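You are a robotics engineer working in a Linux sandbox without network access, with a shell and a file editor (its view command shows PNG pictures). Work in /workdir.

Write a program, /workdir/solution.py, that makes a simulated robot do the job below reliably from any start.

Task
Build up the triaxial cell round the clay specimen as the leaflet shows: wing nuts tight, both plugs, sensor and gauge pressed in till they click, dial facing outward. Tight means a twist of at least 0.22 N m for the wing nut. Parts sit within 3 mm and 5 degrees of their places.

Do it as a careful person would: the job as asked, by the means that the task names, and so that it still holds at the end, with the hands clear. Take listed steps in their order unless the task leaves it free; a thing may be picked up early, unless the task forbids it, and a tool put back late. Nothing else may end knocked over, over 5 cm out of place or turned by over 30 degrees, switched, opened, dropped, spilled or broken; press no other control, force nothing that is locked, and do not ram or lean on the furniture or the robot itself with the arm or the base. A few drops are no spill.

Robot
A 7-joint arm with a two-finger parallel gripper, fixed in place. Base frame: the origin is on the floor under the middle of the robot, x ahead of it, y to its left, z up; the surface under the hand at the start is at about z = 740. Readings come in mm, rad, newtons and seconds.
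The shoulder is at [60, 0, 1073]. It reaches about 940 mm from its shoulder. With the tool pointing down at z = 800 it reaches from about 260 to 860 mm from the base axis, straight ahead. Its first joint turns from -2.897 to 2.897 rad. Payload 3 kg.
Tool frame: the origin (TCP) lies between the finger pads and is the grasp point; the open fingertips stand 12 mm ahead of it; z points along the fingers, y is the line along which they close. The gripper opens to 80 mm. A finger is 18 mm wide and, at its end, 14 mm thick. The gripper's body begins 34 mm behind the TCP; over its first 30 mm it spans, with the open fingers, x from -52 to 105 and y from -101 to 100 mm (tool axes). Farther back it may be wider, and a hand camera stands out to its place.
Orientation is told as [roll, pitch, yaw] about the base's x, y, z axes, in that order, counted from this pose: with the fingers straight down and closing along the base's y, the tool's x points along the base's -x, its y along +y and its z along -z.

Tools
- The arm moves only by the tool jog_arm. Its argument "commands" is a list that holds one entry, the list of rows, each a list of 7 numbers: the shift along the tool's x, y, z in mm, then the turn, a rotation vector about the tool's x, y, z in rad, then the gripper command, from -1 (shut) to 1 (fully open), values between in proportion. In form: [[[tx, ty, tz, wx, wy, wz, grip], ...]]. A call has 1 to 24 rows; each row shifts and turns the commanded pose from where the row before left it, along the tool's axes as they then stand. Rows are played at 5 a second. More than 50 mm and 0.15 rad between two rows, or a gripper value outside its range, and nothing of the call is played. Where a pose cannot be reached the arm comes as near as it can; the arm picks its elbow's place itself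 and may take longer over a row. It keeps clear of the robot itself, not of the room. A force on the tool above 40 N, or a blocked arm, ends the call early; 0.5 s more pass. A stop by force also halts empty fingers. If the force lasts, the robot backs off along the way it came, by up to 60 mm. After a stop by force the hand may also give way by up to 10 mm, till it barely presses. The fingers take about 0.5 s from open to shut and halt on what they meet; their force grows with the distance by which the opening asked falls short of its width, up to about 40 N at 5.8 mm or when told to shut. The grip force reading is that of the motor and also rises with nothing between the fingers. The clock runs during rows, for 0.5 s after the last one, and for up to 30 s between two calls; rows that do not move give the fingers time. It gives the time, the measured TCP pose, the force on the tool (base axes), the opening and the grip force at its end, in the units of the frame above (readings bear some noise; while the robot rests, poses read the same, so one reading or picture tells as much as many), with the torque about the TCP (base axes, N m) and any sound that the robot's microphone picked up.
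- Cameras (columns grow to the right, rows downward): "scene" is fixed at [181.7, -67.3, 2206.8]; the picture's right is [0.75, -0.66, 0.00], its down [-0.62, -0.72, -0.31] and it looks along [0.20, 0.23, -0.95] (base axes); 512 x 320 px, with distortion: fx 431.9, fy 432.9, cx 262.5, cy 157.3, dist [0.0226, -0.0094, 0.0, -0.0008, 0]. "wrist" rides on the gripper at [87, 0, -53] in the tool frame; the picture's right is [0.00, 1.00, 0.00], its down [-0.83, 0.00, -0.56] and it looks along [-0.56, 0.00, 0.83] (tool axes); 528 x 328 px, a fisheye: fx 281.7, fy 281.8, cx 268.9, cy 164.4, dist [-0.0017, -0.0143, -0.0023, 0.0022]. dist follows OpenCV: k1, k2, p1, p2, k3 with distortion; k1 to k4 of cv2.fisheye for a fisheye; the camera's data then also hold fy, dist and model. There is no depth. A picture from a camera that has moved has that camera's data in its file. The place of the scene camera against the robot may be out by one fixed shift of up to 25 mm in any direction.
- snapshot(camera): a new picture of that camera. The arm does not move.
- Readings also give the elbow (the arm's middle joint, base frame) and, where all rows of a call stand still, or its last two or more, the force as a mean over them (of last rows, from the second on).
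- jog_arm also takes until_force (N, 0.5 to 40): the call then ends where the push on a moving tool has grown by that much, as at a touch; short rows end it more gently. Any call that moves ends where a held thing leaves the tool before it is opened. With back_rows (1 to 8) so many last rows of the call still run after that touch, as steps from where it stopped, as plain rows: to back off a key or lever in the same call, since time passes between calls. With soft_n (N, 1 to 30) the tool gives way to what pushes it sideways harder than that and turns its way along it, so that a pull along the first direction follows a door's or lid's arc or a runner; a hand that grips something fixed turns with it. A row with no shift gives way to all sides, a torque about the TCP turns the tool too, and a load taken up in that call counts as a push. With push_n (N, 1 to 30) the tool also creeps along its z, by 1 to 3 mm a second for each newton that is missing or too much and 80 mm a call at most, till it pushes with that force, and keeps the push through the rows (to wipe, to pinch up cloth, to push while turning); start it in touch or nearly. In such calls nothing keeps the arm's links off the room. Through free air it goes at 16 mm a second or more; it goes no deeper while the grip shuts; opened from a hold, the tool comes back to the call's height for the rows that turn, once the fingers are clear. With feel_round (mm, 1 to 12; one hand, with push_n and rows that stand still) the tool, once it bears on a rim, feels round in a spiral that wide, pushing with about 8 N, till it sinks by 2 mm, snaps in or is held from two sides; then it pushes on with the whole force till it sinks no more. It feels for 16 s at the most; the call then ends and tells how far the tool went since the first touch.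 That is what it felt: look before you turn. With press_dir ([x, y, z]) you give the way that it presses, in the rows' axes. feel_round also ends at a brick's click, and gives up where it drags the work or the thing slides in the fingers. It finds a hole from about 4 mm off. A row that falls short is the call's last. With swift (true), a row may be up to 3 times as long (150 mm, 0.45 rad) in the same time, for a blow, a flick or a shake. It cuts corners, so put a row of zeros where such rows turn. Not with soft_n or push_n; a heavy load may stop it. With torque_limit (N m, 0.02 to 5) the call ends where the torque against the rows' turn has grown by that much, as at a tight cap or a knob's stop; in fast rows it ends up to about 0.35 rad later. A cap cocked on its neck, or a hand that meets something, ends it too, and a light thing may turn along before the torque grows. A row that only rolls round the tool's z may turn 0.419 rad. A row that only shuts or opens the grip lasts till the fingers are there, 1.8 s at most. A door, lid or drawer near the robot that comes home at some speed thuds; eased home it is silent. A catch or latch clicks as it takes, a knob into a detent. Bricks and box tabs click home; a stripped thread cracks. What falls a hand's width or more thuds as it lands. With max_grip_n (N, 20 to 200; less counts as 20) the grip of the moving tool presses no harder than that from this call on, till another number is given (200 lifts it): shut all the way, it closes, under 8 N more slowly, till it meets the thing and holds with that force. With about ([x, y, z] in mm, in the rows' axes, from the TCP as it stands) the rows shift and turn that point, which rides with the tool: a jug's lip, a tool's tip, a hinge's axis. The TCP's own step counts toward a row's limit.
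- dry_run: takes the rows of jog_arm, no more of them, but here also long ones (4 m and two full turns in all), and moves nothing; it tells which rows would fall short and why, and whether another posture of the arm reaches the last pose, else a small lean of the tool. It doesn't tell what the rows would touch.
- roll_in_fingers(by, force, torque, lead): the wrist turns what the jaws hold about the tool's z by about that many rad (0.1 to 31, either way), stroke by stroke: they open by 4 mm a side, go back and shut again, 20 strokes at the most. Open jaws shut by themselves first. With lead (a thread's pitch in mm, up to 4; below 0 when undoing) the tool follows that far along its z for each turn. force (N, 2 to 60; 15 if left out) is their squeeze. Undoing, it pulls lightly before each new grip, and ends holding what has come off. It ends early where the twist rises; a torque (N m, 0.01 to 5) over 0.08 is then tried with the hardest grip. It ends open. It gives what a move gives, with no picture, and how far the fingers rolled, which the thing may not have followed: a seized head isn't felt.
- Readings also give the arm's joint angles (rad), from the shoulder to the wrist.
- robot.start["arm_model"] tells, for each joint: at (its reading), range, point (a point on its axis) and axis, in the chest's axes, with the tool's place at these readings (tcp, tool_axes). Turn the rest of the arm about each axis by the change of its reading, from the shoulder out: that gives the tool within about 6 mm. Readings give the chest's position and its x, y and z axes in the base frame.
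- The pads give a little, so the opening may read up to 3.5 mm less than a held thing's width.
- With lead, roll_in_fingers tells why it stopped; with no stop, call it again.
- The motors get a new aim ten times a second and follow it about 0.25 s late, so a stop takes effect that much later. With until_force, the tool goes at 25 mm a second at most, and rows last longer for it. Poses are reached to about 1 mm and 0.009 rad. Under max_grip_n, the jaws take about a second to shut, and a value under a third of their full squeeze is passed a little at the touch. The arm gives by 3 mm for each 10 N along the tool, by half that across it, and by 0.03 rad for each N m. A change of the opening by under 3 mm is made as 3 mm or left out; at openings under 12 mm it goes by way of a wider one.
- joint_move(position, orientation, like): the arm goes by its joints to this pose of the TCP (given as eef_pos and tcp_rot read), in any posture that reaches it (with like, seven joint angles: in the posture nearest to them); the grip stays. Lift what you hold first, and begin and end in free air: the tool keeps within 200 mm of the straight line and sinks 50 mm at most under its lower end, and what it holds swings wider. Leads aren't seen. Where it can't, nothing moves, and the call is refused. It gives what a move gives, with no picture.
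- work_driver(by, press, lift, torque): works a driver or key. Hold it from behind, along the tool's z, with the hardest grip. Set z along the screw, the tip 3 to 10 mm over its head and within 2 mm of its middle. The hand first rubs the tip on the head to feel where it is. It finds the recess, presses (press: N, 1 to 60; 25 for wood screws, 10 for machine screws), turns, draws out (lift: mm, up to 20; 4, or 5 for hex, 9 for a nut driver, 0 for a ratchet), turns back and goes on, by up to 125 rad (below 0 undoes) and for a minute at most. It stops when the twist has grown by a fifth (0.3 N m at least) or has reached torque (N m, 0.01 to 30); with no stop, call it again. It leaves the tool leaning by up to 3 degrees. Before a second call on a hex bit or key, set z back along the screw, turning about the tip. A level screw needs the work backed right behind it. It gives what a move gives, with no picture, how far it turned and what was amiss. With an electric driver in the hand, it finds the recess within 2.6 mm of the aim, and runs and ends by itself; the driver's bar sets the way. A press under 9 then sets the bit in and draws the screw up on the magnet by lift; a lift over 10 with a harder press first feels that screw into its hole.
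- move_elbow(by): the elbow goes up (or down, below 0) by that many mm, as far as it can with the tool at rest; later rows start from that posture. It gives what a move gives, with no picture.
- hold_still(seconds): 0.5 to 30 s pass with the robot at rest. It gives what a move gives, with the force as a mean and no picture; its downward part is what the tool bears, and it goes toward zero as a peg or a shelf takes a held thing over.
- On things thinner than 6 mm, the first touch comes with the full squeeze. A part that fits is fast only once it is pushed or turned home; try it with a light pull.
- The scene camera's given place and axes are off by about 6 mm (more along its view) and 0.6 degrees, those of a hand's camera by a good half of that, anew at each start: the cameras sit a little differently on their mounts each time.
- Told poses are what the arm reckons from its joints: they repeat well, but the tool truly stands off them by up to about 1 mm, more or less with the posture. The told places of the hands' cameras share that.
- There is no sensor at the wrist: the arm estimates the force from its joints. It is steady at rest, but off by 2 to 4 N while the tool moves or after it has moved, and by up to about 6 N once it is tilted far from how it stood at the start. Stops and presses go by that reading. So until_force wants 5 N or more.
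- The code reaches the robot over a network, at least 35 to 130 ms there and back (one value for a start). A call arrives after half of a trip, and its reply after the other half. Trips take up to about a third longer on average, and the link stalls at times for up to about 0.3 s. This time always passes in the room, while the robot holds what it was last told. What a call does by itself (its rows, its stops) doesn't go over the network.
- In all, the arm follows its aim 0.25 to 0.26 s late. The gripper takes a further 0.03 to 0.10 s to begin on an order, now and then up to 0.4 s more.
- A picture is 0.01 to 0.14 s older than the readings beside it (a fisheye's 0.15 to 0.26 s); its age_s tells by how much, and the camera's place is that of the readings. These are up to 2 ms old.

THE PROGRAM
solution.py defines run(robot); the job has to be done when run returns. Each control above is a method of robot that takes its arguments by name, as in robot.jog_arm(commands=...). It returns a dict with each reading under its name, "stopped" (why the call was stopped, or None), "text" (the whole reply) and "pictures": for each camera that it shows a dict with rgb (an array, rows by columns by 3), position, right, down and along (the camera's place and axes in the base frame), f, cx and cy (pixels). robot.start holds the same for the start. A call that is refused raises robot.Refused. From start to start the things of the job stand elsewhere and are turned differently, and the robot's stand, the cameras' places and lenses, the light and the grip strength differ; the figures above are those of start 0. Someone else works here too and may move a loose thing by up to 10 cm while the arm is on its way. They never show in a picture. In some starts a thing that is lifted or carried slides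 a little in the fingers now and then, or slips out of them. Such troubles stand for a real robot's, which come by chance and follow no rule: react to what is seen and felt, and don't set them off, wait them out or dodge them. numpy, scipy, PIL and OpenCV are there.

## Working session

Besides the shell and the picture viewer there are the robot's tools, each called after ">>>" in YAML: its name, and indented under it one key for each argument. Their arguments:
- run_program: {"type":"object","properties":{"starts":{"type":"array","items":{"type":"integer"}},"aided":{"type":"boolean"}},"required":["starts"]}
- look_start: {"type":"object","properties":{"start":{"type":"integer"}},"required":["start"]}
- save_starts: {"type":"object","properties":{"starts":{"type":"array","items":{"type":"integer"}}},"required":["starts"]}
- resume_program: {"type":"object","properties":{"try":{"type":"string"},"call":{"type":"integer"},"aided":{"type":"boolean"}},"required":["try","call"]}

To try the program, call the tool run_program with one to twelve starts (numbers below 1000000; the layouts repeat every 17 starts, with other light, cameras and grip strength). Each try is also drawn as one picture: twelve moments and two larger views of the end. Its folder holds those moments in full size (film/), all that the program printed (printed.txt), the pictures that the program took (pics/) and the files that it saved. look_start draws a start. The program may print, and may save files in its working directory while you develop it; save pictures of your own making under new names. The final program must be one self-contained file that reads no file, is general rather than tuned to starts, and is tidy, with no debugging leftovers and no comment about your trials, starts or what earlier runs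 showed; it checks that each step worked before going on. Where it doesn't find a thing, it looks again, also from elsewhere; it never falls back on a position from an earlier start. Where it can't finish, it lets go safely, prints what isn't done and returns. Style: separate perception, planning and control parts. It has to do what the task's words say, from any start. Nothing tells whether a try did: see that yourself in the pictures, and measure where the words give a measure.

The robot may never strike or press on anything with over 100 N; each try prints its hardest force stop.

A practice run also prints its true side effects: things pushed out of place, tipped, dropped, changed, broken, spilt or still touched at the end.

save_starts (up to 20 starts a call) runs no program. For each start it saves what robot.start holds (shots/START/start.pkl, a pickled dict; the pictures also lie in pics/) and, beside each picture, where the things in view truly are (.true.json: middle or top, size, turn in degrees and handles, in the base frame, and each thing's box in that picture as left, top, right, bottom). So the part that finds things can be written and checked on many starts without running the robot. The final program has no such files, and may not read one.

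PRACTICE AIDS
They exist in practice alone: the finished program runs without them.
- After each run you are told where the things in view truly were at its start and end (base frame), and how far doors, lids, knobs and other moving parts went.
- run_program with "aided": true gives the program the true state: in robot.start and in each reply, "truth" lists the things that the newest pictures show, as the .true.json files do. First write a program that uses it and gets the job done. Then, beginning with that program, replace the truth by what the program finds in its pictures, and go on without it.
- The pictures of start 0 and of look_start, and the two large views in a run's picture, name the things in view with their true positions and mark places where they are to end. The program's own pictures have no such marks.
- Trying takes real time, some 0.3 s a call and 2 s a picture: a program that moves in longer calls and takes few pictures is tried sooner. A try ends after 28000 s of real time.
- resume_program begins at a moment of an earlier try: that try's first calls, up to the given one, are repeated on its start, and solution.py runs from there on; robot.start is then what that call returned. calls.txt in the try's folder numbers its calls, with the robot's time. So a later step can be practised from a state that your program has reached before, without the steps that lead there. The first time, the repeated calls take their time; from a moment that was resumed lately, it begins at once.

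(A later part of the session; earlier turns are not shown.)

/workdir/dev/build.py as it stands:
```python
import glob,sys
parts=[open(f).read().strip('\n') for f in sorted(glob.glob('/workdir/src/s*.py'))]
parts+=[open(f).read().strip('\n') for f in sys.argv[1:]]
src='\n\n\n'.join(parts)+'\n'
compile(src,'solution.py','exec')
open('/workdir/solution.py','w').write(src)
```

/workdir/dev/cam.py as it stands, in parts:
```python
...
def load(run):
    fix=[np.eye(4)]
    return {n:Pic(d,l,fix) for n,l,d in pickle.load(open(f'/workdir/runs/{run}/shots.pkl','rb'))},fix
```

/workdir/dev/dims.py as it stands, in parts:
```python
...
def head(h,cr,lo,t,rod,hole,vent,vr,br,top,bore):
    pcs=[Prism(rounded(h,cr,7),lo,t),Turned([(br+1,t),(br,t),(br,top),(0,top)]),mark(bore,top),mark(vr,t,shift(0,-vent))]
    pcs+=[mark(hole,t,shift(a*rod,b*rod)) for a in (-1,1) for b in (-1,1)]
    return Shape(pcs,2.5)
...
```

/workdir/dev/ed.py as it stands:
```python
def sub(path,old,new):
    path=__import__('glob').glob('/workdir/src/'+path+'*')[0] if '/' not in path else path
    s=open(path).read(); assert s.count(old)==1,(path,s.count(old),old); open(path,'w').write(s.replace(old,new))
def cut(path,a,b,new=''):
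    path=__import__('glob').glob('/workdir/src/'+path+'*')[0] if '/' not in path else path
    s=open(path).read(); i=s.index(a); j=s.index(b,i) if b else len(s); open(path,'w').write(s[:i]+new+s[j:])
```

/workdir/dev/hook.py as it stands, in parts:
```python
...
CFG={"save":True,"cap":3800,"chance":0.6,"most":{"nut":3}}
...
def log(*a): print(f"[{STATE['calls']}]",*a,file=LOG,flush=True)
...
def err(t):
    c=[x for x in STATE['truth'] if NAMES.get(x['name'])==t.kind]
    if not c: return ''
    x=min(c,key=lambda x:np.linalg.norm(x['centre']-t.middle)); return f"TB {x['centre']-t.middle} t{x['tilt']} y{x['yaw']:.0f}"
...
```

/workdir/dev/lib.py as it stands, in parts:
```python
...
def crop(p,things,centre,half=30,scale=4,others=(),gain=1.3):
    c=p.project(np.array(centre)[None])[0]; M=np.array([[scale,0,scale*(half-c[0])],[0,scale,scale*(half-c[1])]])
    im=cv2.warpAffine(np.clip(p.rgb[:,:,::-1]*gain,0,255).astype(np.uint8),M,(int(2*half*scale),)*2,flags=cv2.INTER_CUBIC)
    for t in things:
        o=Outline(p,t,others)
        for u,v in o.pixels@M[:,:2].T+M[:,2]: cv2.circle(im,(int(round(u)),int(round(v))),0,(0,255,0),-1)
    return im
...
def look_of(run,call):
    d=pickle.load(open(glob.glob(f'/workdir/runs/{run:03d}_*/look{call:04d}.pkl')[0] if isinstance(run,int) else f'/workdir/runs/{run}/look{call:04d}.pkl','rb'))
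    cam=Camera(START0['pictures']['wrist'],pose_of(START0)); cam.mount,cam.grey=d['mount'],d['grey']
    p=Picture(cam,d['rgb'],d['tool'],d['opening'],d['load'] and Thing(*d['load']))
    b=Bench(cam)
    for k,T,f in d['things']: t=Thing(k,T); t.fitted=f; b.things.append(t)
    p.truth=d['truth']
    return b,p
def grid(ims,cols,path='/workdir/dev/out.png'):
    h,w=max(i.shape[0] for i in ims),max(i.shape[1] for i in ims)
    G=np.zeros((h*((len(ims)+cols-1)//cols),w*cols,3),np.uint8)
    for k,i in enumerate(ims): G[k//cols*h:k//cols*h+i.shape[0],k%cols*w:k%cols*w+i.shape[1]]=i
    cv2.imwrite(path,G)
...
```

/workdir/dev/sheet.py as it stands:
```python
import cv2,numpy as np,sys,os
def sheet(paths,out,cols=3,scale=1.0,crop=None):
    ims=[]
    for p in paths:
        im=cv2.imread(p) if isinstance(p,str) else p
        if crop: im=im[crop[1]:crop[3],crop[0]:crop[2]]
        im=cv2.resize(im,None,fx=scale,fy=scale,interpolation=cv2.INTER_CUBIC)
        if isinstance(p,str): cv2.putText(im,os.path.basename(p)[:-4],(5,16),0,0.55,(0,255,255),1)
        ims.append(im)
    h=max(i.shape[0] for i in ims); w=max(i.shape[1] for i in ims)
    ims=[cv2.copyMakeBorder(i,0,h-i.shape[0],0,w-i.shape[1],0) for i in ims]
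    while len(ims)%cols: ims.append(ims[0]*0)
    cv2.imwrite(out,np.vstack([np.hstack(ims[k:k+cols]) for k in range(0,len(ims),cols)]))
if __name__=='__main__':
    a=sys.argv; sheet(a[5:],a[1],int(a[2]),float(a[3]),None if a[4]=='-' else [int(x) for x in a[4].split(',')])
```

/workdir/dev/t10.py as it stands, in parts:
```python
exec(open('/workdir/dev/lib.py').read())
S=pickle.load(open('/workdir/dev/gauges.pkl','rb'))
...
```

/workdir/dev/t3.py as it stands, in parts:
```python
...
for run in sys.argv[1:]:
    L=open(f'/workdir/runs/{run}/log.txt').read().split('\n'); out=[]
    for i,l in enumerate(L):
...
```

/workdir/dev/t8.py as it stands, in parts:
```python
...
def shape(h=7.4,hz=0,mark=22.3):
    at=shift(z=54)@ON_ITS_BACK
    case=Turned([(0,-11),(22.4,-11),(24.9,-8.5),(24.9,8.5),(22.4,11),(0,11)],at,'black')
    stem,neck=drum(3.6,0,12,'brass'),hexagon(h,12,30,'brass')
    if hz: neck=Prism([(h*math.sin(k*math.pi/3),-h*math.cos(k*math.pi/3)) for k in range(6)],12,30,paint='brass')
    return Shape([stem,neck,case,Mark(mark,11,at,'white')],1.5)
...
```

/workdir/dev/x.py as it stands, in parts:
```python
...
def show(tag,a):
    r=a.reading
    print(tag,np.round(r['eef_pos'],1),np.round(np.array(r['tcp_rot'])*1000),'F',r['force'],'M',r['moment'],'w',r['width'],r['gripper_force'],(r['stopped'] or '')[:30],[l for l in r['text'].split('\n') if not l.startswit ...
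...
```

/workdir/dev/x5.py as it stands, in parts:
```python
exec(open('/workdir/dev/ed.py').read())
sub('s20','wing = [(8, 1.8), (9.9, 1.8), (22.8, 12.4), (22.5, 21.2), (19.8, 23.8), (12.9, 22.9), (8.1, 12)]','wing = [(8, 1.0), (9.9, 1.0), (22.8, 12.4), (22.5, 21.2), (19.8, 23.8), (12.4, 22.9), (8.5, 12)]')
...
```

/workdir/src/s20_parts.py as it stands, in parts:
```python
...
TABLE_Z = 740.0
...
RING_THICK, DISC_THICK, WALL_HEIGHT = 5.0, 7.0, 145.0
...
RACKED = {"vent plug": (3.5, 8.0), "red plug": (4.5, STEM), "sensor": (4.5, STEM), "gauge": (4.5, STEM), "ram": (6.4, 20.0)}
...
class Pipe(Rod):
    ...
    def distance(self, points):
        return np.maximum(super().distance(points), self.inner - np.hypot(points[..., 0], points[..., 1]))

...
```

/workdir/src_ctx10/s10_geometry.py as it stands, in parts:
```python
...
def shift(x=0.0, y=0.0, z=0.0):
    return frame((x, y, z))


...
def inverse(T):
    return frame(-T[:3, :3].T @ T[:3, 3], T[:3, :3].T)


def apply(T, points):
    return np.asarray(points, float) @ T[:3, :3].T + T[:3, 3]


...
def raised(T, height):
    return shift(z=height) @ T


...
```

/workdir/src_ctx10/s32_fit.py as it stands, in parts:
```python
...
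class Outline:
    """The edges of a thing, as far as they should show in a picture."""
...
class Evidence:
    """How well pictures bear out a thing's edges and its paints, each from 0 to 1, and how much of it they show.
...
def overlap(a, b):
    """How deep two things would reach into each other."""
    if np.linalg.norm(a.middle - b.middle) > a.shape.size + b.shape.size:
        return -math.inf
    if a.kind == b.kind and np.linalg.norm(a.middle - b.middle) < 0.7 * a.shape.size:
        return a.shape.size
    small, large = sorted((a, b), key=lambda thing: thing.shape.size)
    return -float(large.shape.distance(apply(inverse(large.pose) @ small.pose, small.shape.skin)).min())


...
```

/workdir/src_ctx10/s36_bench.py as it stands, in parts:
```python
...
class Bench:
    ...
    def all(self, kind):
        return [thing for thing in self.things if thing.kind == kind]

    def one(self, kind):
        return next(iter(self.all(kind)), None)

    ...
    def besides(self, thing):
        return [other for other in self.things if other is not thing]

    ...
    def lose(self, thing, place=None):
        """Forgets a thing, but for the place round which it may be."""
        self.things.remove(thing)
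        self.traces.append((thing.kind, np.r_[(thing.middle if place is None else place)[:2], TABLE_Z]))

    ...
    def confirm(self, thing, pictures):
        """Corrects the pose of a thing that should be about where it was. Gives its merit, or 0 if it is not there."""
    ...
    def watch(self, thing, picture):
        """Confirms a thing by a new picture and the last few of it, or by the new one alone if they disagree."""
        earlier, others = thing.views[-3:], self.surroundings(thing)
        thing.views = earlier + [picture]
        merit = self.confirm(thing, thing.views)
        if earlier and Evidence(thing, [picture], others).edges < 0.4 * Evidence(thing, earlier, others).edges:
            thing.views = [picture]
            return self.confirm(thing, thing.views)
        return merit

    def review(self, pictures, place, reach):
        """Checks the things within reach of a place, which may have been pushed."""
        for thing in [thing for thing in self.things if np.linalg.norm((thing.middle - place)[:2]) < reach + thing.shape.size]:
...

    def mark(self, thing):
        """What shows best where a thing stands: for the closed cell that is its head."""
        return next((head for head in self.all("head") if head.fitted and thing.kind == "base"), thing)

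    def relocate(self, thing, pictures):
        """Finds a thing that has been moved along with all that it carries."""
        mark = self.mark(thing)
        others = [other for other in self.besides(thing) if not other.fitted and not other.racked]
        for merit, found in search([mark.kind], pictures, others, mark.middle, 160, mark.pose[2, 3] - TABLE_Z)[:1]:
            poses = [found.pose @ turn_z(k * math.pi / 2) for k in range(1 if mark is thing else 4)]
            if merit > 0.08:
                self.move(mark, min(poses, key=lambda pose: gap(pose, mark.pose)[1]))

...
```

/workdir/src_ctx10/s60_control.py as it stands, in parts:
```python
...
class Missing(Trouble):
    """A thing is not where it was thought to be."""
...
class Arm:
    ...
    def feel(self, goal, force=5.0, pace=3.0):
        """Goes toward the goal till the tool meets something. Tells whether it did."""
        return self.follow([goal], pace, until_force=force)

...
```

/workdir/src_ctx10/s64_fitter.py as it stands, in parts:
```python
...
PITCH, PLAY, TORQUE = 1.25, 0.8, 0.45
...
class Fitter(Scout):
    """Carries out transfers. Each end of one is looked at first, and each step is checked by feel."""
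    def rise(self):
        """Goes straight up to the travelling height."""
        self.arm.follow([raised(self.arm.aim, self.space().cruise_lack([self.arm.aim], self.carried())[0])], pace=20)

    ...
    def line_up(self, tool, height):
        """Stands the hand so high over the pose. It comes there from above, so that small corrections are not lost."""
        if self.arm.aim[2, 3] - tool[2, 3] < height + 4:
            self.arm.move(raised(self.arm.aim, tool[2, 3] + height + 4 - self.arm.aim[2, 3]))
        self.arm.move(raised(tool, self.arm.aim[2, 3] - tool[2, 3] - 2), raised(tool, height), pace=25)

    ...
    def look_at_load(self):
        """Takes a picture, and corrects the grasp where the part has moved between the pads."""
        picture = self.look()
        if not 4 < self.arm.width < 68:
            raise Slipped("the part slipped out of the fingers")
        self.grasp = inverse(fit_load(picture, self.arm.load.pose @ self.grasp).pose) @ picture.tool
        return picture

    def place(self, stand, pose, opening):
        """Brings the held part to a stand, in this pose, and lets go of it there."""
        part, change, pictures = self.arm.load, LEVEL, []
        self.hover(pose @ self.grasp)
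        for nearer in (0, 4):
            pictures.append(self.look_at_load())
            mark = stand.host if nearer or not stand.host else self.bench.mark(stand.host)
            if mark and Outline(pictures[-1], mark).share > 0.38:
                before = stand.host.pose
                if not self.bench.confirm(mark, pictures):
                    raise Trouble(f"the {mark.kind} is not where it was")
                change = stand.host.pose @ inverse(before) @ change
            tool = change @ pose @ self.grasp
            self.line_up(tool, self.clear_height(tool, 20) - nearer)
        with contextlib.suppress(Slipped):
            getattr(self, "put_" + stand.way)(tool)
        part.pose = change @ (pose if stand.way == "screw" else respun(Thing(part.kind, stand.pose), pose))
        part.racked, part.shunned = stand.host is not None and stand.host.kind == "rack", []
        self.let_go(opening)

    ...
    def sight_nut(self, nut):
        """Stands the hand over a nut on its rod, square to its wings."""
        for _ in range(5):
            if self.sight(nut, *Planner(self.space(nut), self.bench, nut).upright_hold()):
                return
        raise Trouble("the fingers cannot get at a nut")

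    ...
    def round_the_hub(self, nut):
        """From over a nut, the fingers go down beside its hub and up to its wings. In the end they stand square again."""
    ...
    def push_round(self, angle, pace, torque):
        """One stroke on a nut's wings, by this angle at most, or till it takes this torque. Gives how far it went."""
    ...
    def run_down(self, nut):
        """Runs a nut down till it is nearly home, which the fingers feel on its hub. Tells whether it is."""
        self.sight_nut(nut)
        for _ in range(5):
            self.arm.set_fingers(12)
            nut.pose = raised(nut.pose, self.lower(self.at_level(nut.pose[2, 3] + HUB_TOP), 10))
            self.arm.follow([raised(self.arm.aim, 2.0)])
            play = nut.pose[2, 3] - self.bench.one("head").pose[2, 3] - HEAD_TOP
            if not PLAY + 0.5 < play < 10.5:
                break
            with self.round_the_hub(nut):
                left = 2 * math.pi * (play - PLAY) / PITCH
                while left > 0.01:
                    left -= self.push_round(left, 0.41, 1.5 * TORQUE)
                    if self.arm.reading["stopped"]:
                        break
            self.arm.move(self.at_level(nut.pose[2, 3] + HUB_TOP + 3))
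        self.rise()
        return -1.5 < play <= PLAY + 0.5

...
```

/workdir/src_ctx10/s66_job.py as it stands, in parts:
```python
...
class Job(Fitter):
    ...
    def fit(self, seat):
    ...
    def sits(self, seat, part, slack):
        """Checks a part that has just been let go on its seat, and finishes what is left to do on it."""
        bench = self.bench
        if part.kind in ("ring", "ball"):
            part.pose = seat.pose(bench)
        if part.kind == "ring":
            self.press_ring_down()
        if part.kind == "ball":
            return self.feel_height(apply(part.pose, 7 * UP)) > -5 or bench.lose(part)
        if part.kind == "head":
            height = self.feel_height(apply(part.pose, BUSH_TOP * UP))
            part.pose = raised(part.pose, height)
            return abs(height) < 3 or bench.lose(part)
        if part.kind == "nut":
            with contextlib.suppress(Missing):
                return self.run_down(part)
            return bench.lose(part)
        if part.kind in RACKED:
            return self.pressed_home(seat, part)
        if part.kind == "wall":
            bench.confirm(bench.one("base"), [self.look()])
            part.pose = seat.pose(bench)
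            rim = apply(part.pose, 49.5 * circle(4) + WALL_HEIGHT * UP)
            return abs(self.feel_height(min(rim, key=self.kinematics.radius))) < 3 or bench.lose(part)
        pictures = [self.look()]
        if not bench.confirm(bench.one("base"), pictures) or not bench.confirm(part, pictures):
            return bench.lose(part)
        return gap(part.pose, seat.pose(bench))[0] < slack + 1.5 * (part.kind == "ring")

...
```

```bash
cd /workdir; grep -h 'PICK vent' runs/039_*/log.txt | grep press | cut -c1-120; python3 - <<'E'
exec(open('/workdir/dev/lib.py').read())
ims=[]
for run,c in (('039_start70',1115),('039_start80',1024),('039_start81',None),('039_start77',None)):
    if c is None: c=[int(l[1:l.index(']')]) for l in open(f'/workdir/runs/{run}/log.txt') if 'in hand vent' in l][-1]
    b,p=look_of(run,c); h=b.one('head'); g=p.load
    im=crop(p,[h,g],apply(g.pose,(0,0,0)),110,1.8,[],1.4); ims.append(im)
    print(run,c,(inverse(h.pose)@g.pose)[:3,3],p.tool[:3,2],p.tool[:3,1])
grid(ims,4)
E
```

```text
[1103] PICK vent plug [361.9 157.  748. ] cost 31 tilt 30 60 -> press head w 16.0 True 27.0
[1176] PICK vent plug [345. 540. 748.] cost 16 tilt 50 40 -> press head w 16.0 True 27.0
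[1088] PICK vent plug [ 615. -135.  748.] cost 16 tilt 50 40 -> press head w 16.0 True 27.0
[1093] PICK vent plug [ 614.  -139.4  748. ] cost 16 tilt 50 40 -> press head w 16.0 True 27.0
[1225] PICK vent plug [ 615. -135.  748.] cost 16 tilt 50 40 -> press head w 16.0 True 27.0
[1104] PICK vent plug [453.   51.9 748. ] cost 15 tilt 50 40 -> press head w 16.0 True 27.0
[1139] PICK vent plug [765. -45. 748.] cost 18 tilt 50 40 -> press head w 16.0 True 27.0
[1005] PICK vent plug [675. -15. 748.] cost 16 tilt 50 40 -> press head w 16.0 True 27.0
[1191] PICK vent plug [ 360. -435.  748.] cost 23 tilt 40 50 -> press head w 16.0 True 27.0
[1002] PICK vent plug [ 401.  -353.7  748. ] cost 29 tilt 50 40 -> press head w 16.0 True 27.0
[1136] PICK vent plug [585. 120. 748.] cost 16 tilt 50 40 -> press head w 16.0 True 27.0
[966] PICK vent plug [361.5 118.4 748. ] cost 27 tilt 50 40 -> press head w 16.0 True 27.0
[1013] PICK vent plug [600.   0. 748.] cost 26 tilt 50 40 -> press head w 16.0 True 27.0
039_start70 1115 [  0.25 -36.5   30.12] [ 0.12  0.64 -0.76] [-0.98  0.19  0.  ]
039_start80 1024 [  0.69 -37.74  29.8 ] [ 0.31  0.56 -0.77] [-0.88  0.48 -0.  ]
039_start81 989 [  0.46 -37.16  35.94] [ 0.02  0.64 -0.77] [-1.    0.03 -0.01]
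039_start77 1029 [ -0.24 -36.22  30.31] [-0.6  -0.2  -0.77] [ 0.32 -0.95 -0.  ]
```

View /workdir/dev/out.png

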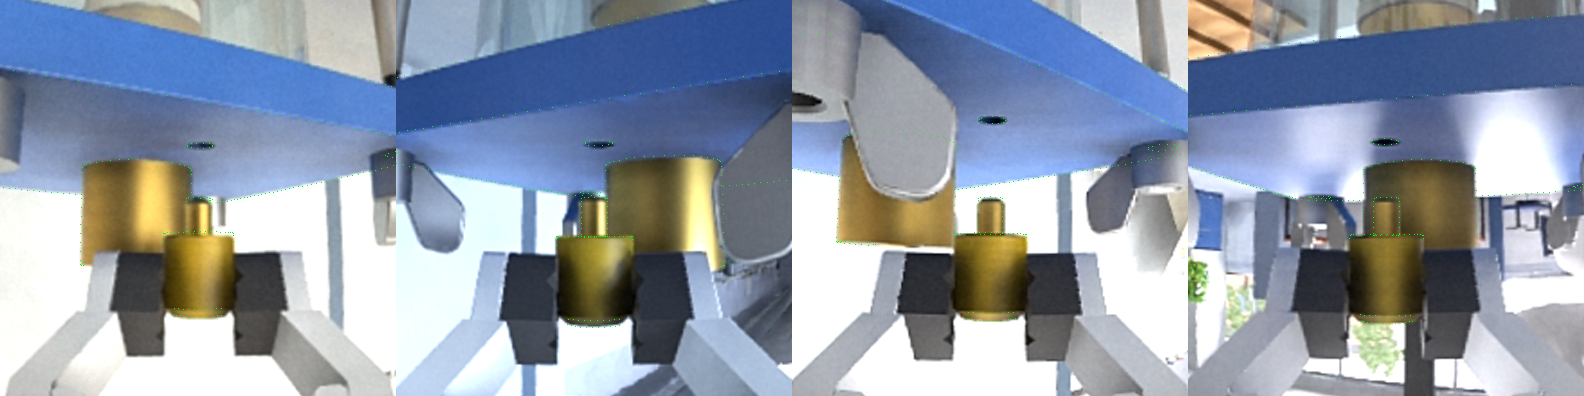

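```bash
cd /workdir; cat > dev/x6.py <<'E'
exec(open('/workdir/dev/ed.py').read())
sub('s32','''    small, large = sorted((a, b), key=lambda thing: thing.shape.size)
    return -float(large.shape.distance(apply(inverse(large.pose) @ small.pose, small.shape.skin)).min())
''','''    return max(-float(outer.shape.distance(apply(inverse(outer.pose) @ inner.pose, inner.shape.skin)).min())
               for inner, outer in ((a, b), (b, a)) if inner.shape.size < 2 * outer.shape.size)
''')
sub('s36','''        """Confirms a thing by a new picture and the last few of it, or by the new one alone if they disagree."""
''','''        """Confirms a thing by a new picture and the last few of it, or by the new one alone if they disagree.

        A nut on its rod mirrors the head and may hardly show. It counts as being there if the head is.
        """
''')
sub('s36','''            thing.views = [picture]
            return self.confirm(thing, thing.views)
        return merit
''','''            thing.views = [picture]
            merit = self.confirm(thing, thing.views)
        if not merit and thing.kind == "nut" and thing.bottom > TABLE_Z + WALL_HEIGHT and thing.upright:
            return self.confirm(self.one("head"), [picture])
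        return merit
''')
sub('s36','''    def mark(self, thing):
        """What shows best where a thing stands: for the closed cell that is its head."""
        return next((head for head in self.all("head") if head.fitted and thing.kind == "base"), thing)
''','''    def marks(self, thing):
        """What can show where a thing stands: the thing, and for the base of the closed cell also its head."""
        return [thing] + [head for head in self.all("head") if head.fitted and thing.kind == "base"]

    def best_mark(self, thing, picture):
        """Of these, the one of which the picture shows the most, or None if that is too little."""
        marks = [mark for mark in self.marks(thing) if Outline(picture, mark).share > 0.38]
        return max(marks, key=lambda mark: Evidence(mark, [picture], self.besides(mark)).merit, default=None)
''')
sub('s36','mark = self.mark(thing)','mark = self.marks(thing)[-1]')
sub('s64','''            mark = stand.host if nearer or not stand.host else self.bench.mark(stand.host)
            if mark and Outline(pictures[-1], mark).share > 0.38:
''','''            if mark := stand.host and self.bench.best_mark(stand.host, pictures[-1]):
''')
sub('s64','''            if not PLAY + 0.5 < play < 10.5:
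                break
''','''            if play < -1.5:
                raise Missing("the fingers feel no nut on the rod")
            if not PLAY + 0.5 < play < 10.5:
                break
''')
sub('s64','return -1.5 < play <= PLAY + 0.5','return play <= PLAY + 0.5')
sub('s66','''                return self.run_down(part)
            return bench.lose(part)''','''                return self.run_down(part)
            self.rise()
            return bench.lose(part)''')
E
python3 dev/x6.py; grep -n 'best_mark' -B6 -A8 src/s64*; ls runs/039_start80/cp*; cat > dev/e40.py <<'E'
CFG['resume']='039_start80/cp1002.pkl'
def scan(s,tool,force,pace,span,depth):
    R=[]
    for x in span:
        for y in span:
            trial=shift(x,y)@tool
            s.line_up(trial,depth+2.5)
            s.arm.feel(raised(trial,3.5),force,pace)
            R.append((*(s.arm.pose-tool)[:3,3].round(2),x,y))
            if s.arm.clicked: log('CLICK'); s.arm.heard=''
    return R
def put_press(s,tool):
    kind=s.arm.load.kind; depth=RACKED[kind][1]; out={}
    _l=STATE.get('quiet'); STATE['quiet']=1
    for force in (6,12,20): out[force]=scan(s,tool,force,2.0,np.arange(-1.5,1.6,0.5),depth)
    pickle.dump(out,open(f'scan_{kind[:3]}.pkl','wb')); STATE['quiet']=0
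    s.line_up(tool,depth+3); _pp(s,tool)
_pp=Fitter.put_press; Fitter.put_press=put_press
def experiment(job):
    CFG['cap']=9000
    for nut in [seat.part for seat in job.seats if seat.kind=='nut']:
        job.sight_nut(nut); log('BEFORE',err(nut))
        CFG['strokes']=1
        with job.round_the_hub(nut):
            for torque in (0.15,0.15,0.25,0.25,0.35,0.35): log('turn',torque,round(job.push_round(0.6,0.035,torque),3))
        CFG['strokes']=0
        job.rise(); job.sight_nut(nut); log('AFTER',err(nut)); job.rise()
    for seat in job.seats:
        if seat.kind in('vent plug','red plug'): job.fit(seat)
E
python3 dev/build.py dev/hook.py dev/e40.py; sed -n 1000,1004p runs/039_start80/calls.txt | cut -c1-150
```

```text
96-    def place(self, stand, pose, opening):
97-        """Brings the held part to a stand, in this pose, and lets go of it there."""
98-        part, change, pictures = self.arm.load, LEVEL, []
99-        self.hover(pose @ self.grasp)
100-        for nearer in (0, 4):
101-            pictures.append(self.look_at_load())
102:            if mark := stand.host and self.bench.best_mark(stand.host, pictures[-1]):
103-                before = stand.host.pose
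104-                if not self.bench.confirm(mark, pictures):
105-                    raise Trouble(f"the {mark.kind} is not where it was")
106-                change = stand.host.pose @ inverse(before) @ change
107-            tool = change @ pose @ self.grasp
108-            self.line_up(tool, self.clear_height(tool, 20) - nearer)
109-        with contextlib.suppress(Slipped):
110-            getattr(self, "put_" + stand.way)(tool)
runs/039_start80/cp1002.pkl
runs/039_start80/cp1165.pkl
runs/039_start80/cp1201.pkl
runs/039_start80/cp123.pkl
runs/039_start80/cp1303.pkl
runs/039_start80/cp1408.pkl
runs/039_start80/cp1437.pkl
runs/039_start80/cp195.pkl
runs/039_start80/cp225.pkl
runs/039_start80/cp255.pkl
runs/039_start80/cp283.pkl
runs/039_start80/cp314.pkl
runs/039_start80/cp350.pkl
runs/039_start80/cp386.pkl
runs/039_start80/cp421.pkl
runs/039_start80/cp528.pkl
runs/039_start80/cp635.pkl
runs/039_start80/cp739.pkl
runs/039_start80/cp847.pkl
1000 1744.6 s jog_arm
1001 1746.2 s jog_arm
1002 1747.6 s jog_arm
1003 1750.5 s jog_arm
1004 1750.7 s dry_run
```

```bash
cd /workdir; cat > dev/x7.py <<'E'
exec(open('/workdir/dev/ed.py').read())
sub('s36','''    def best_mark(self, thing, picture):
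        """Of these, the one of which the picture shows the most, or None if that is too little."""
        marks = [mark for mark in self.marks(thing) if Outline(picture, mark).share > 0.38]
        return max(marks, key=lambda mark: Evidence(mark, [picture], self.besides(mark)).merit, default=None)
''','''    def best_shown(self, things, picture):
        """Of these things, the one that the picture shows best, or None if it shows too little of each."""
        things = [thing for thing in things if Outline(picture, thing).share > 0.38]
        return max(things, key=lambda thing: Evidence(thing, [picture], self.besides(thing)).merit, default=None)
''')
sub('s64','''        for nearer in (0, 4):
            pictures.append(self.look_at_load())
            if mark := stand.host and self.bench.best_mark(stand.host, pictures[-1]):
''','''        hosts = self.bench.marks(stand.host) if stand.host else []
        for nearer, marks in ((0, hosts), (4, hosts[:1])):
            pictures.append(self.look_at_load())
            if mark := self.bench.best_shown(marks, pictures[-1]):
''')
E
python3 dev/x7.py; python3 dev/build.py dev/hook.py dev/e40.py
```

```text
(no output)
```

>>> resume_program:
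  try: "039_start80"
  call: 1002
  aided: true

```text
start 80: the program ran to its end; ended at 3292 s after 1185 calls; force stops 1, the hardest at 40 N; side effects: none; picture: runs/040_start80/film.png
truly, at the start (base frame, mm): cell base middle [546.0, -153.0, 837.0], turned 2.0 degrees; red sealing ring middle [348.0, 52.0, 759.0], turned -97.0 degrees; porous disc middle [327.0, 186.0, 760.0], turned -97.0 degrees; clay specimen middle [378.0, -514.0, 778.0], turned 60.0 degrees; porous disc middle [399.0, 177.0, 760.0], turned -97.0 degrees; brass loading cap middle [464.0, -675.0, 750.0], turned 131.0 degrees; steel ball middle [407.0, -676.0, 747.0], turned 98.0 degrees; clear cell wall middle [506.0, 41.0, 812.0], turned -3.0 degrees; blue cell head middle [610.0, 200.0, 763.0], turned -66.0 degrees; loading ram middle [327.0, -649.0, 778.0], turned 50.0 degrees; wing nut middle [315.0, -147.0, 749.0], turned 101.0 degrees; wing nut middle [358.0, -254.0, 749.0], turned 109.0 degrees; wing nut middle [569.0, -373.0, 749.0], turned -87.0 degrees; wing nut middle [319.0, -347.0, 749.0], turned 153.0 degrees; yellow vent plug middle [401.0, -353.0, 748.0], turned -76.0 degrees; blue pressure sensor middle [430.0, -598.0, 751.0], turned -81.0 degrees
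truly, at the end (base frame, mm): cell base middle [546.0, -153.0, 837.0], turned 2.0 degrees; red sealing ring middle [545.0, -127.0, 764.0], turned 100.0 degrees; clay specimen middle [545.0, -127.0, 835.0], turned 34.0 degrees; porous disc middle [545.0, -127.0, 793.0], turned -110.0 degrees; clear cell wall middle [545.0, -127.0, 839.0], turned -5.0 degrees; blue cell head middle [545.0, -126.0, 929.0], turned 1.0 degrees; loading ram middle [327.0, -649.0, 778.0], turned 50.0 degrees; wing nut middle [491.0, -75.0, 936.0], turned 91.0 degrees; wing nut middle [600.0, -178.0, 936.0], turned -70.0 degrees; wing nut middle [494.0, -181.0, 936.0], turned 137.0 degrees; wing nut middle [597.0, -72.0, 936.0], turned -98.0 degrees; yellow vent plug middle [546.0, -163.0, 929.0], turned -104.0 degrees; blue pressure sensor middle [430.0, -598.0, 751.0], turned -81.0 degrees; pressure gauge middle [286.0, -479.0, 751.0], turned 55.0 degrees; red blanking plug middle [603.0, -241.0, 785.0], turned -18.0 degrees; drilled parts block middle [490.0, -475.0, 752.0], turned -90.0 degrees
undone ['loading ram'] calls 2187 pics 34 cpu 27 mb 233 t 3291.6
```

```bash
cd /workdir; cat dev/e40.py; ls runs | tail -20; grep -n -E "BEFORE|AFTER|turn " runs/040_start80/log.txt | head -60
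```

```text
CFG['resume']='039_start80/cp1002.pkl'
def scan(s,tool,force,pace,span,depth):
    R=[]
    for x in span:
        for y in span:
            trial=shift(x,y)@tool
            s.line_up(trial,depth+2.5)
            s.arm.feel(raised(trial,3.5),force,pace)
            R.append((*(s.arm.pose-tool)[:3,3].round(2),x,y))
            if s.arm.clicked: log('CLICK'); s.arm.heard=''
    return R
def put_press(s,tool):
    kind=s.arm.load.kind; depth=RACKED[kind][1]; out={}
    _l=STATE.get('quiet'); STATE['quiet']=1
    for force in (6,12,20): out[force]=scan(s,tool,force,2.0,np.arange(-1.5,1.6,0.5),depth)
    pickle.dump(out,open(f'scan_{kind[:3]}.pkl','wb')); STATE['quiet']=0
    s.line_up(tool,depth+3); _pp(s,tool)
_pp=Fitter.put_press; Fitter.put_press=put_press
def experiment(job):
    CFG['cap']=9000
    for nut in [seat.part for seat in job.seats if seat.kind=='nut']:
        job.sight_nut(nut); log('BEFORE',err(nut))
        CFG['strokes']=1
        with job.round_the_hub(nut):
            for torque in (0.15,0.15,0.25,0.25,0.35,0.35): log('turn',torque,round(job.push_round(0.6,0.035,torque),3))
        CFG['strokes']=0
        job.rise(); job.sight_nut(nut); log('AFTER',err(nut)); job.rise()
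    for seat in job.seats:
        if seat.kind in('vent plug','red plug'): job.fit(seat)
037_start67
038_start1003
038_start1006
038_start1009
038_start1012
038_start52
038_start53
038_start59
038_start62
038_start65
039_start68
039_start70
039_start72
039_start76
039_start77
039_start79
039_start80
039_start81
039_start83
040_start80
3:[1013] BEFORE TB [ 0.3  0.8 -1. ] t0 y-98
7:[1019] turn 0.15 0.215
9:[1021] turn 0.15 -0.048
11:[1023] turn 0.25 -0.005
13:[1025] turn 0.25 -0.021
15:[1027] turn 0.35 0.022
17:[1029] turn 0.35 -0.022
20:[1041] AFTER TB [ 0.5  0.5 -1. ] t0 y-99
24:[1057] BEFORE TB [ 0.7 -0.5 -0.5] t0 y164
28:[1063] turn 0.15 -0.096
30:[1065] turn 0.15 0.13
32:[1067] turn 0.25 0.6
34:[1069] turn 0.25 0.055
36:[1071] turn 0.35 -0.028
38:[1073] turn 0.35 -0.015
41:[1085] AFTER TB [ 0.4 -0.6 -0.5] t0 y137
44:[1097] BEFORE TB [ 0.3 -1.1 -0.7] t0 y92
48:[1103] turn 0.15 0.198
50:[1105] turn 0.15 -0.057
52:[1107] turn 0.25 0.038
54:[1109] turn 0.25 0.011
56:[1111] turn 0.35 0.001
58:[1113] turn 0.35 -0.01
61:[1126] AFTER TB [ 0.4 -1.  -0.7] t0 y91
64:[1138] BEFORE TB [ 0.2 -0.1 -0.7] t0 y-51
68:[1144] turn 0.15 -0.078
70:[1146] turn 0.15 0.282
72:[1148] turn 0.25 0.138
74:[1150] turn 0.25 0.088
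76:[1152] turn 0.35 0.081
78:[1154] turn 0.35 -0.024
81:[1167] AFTER TB [ 0.1  0.2 -0.7] t0 y-70
```

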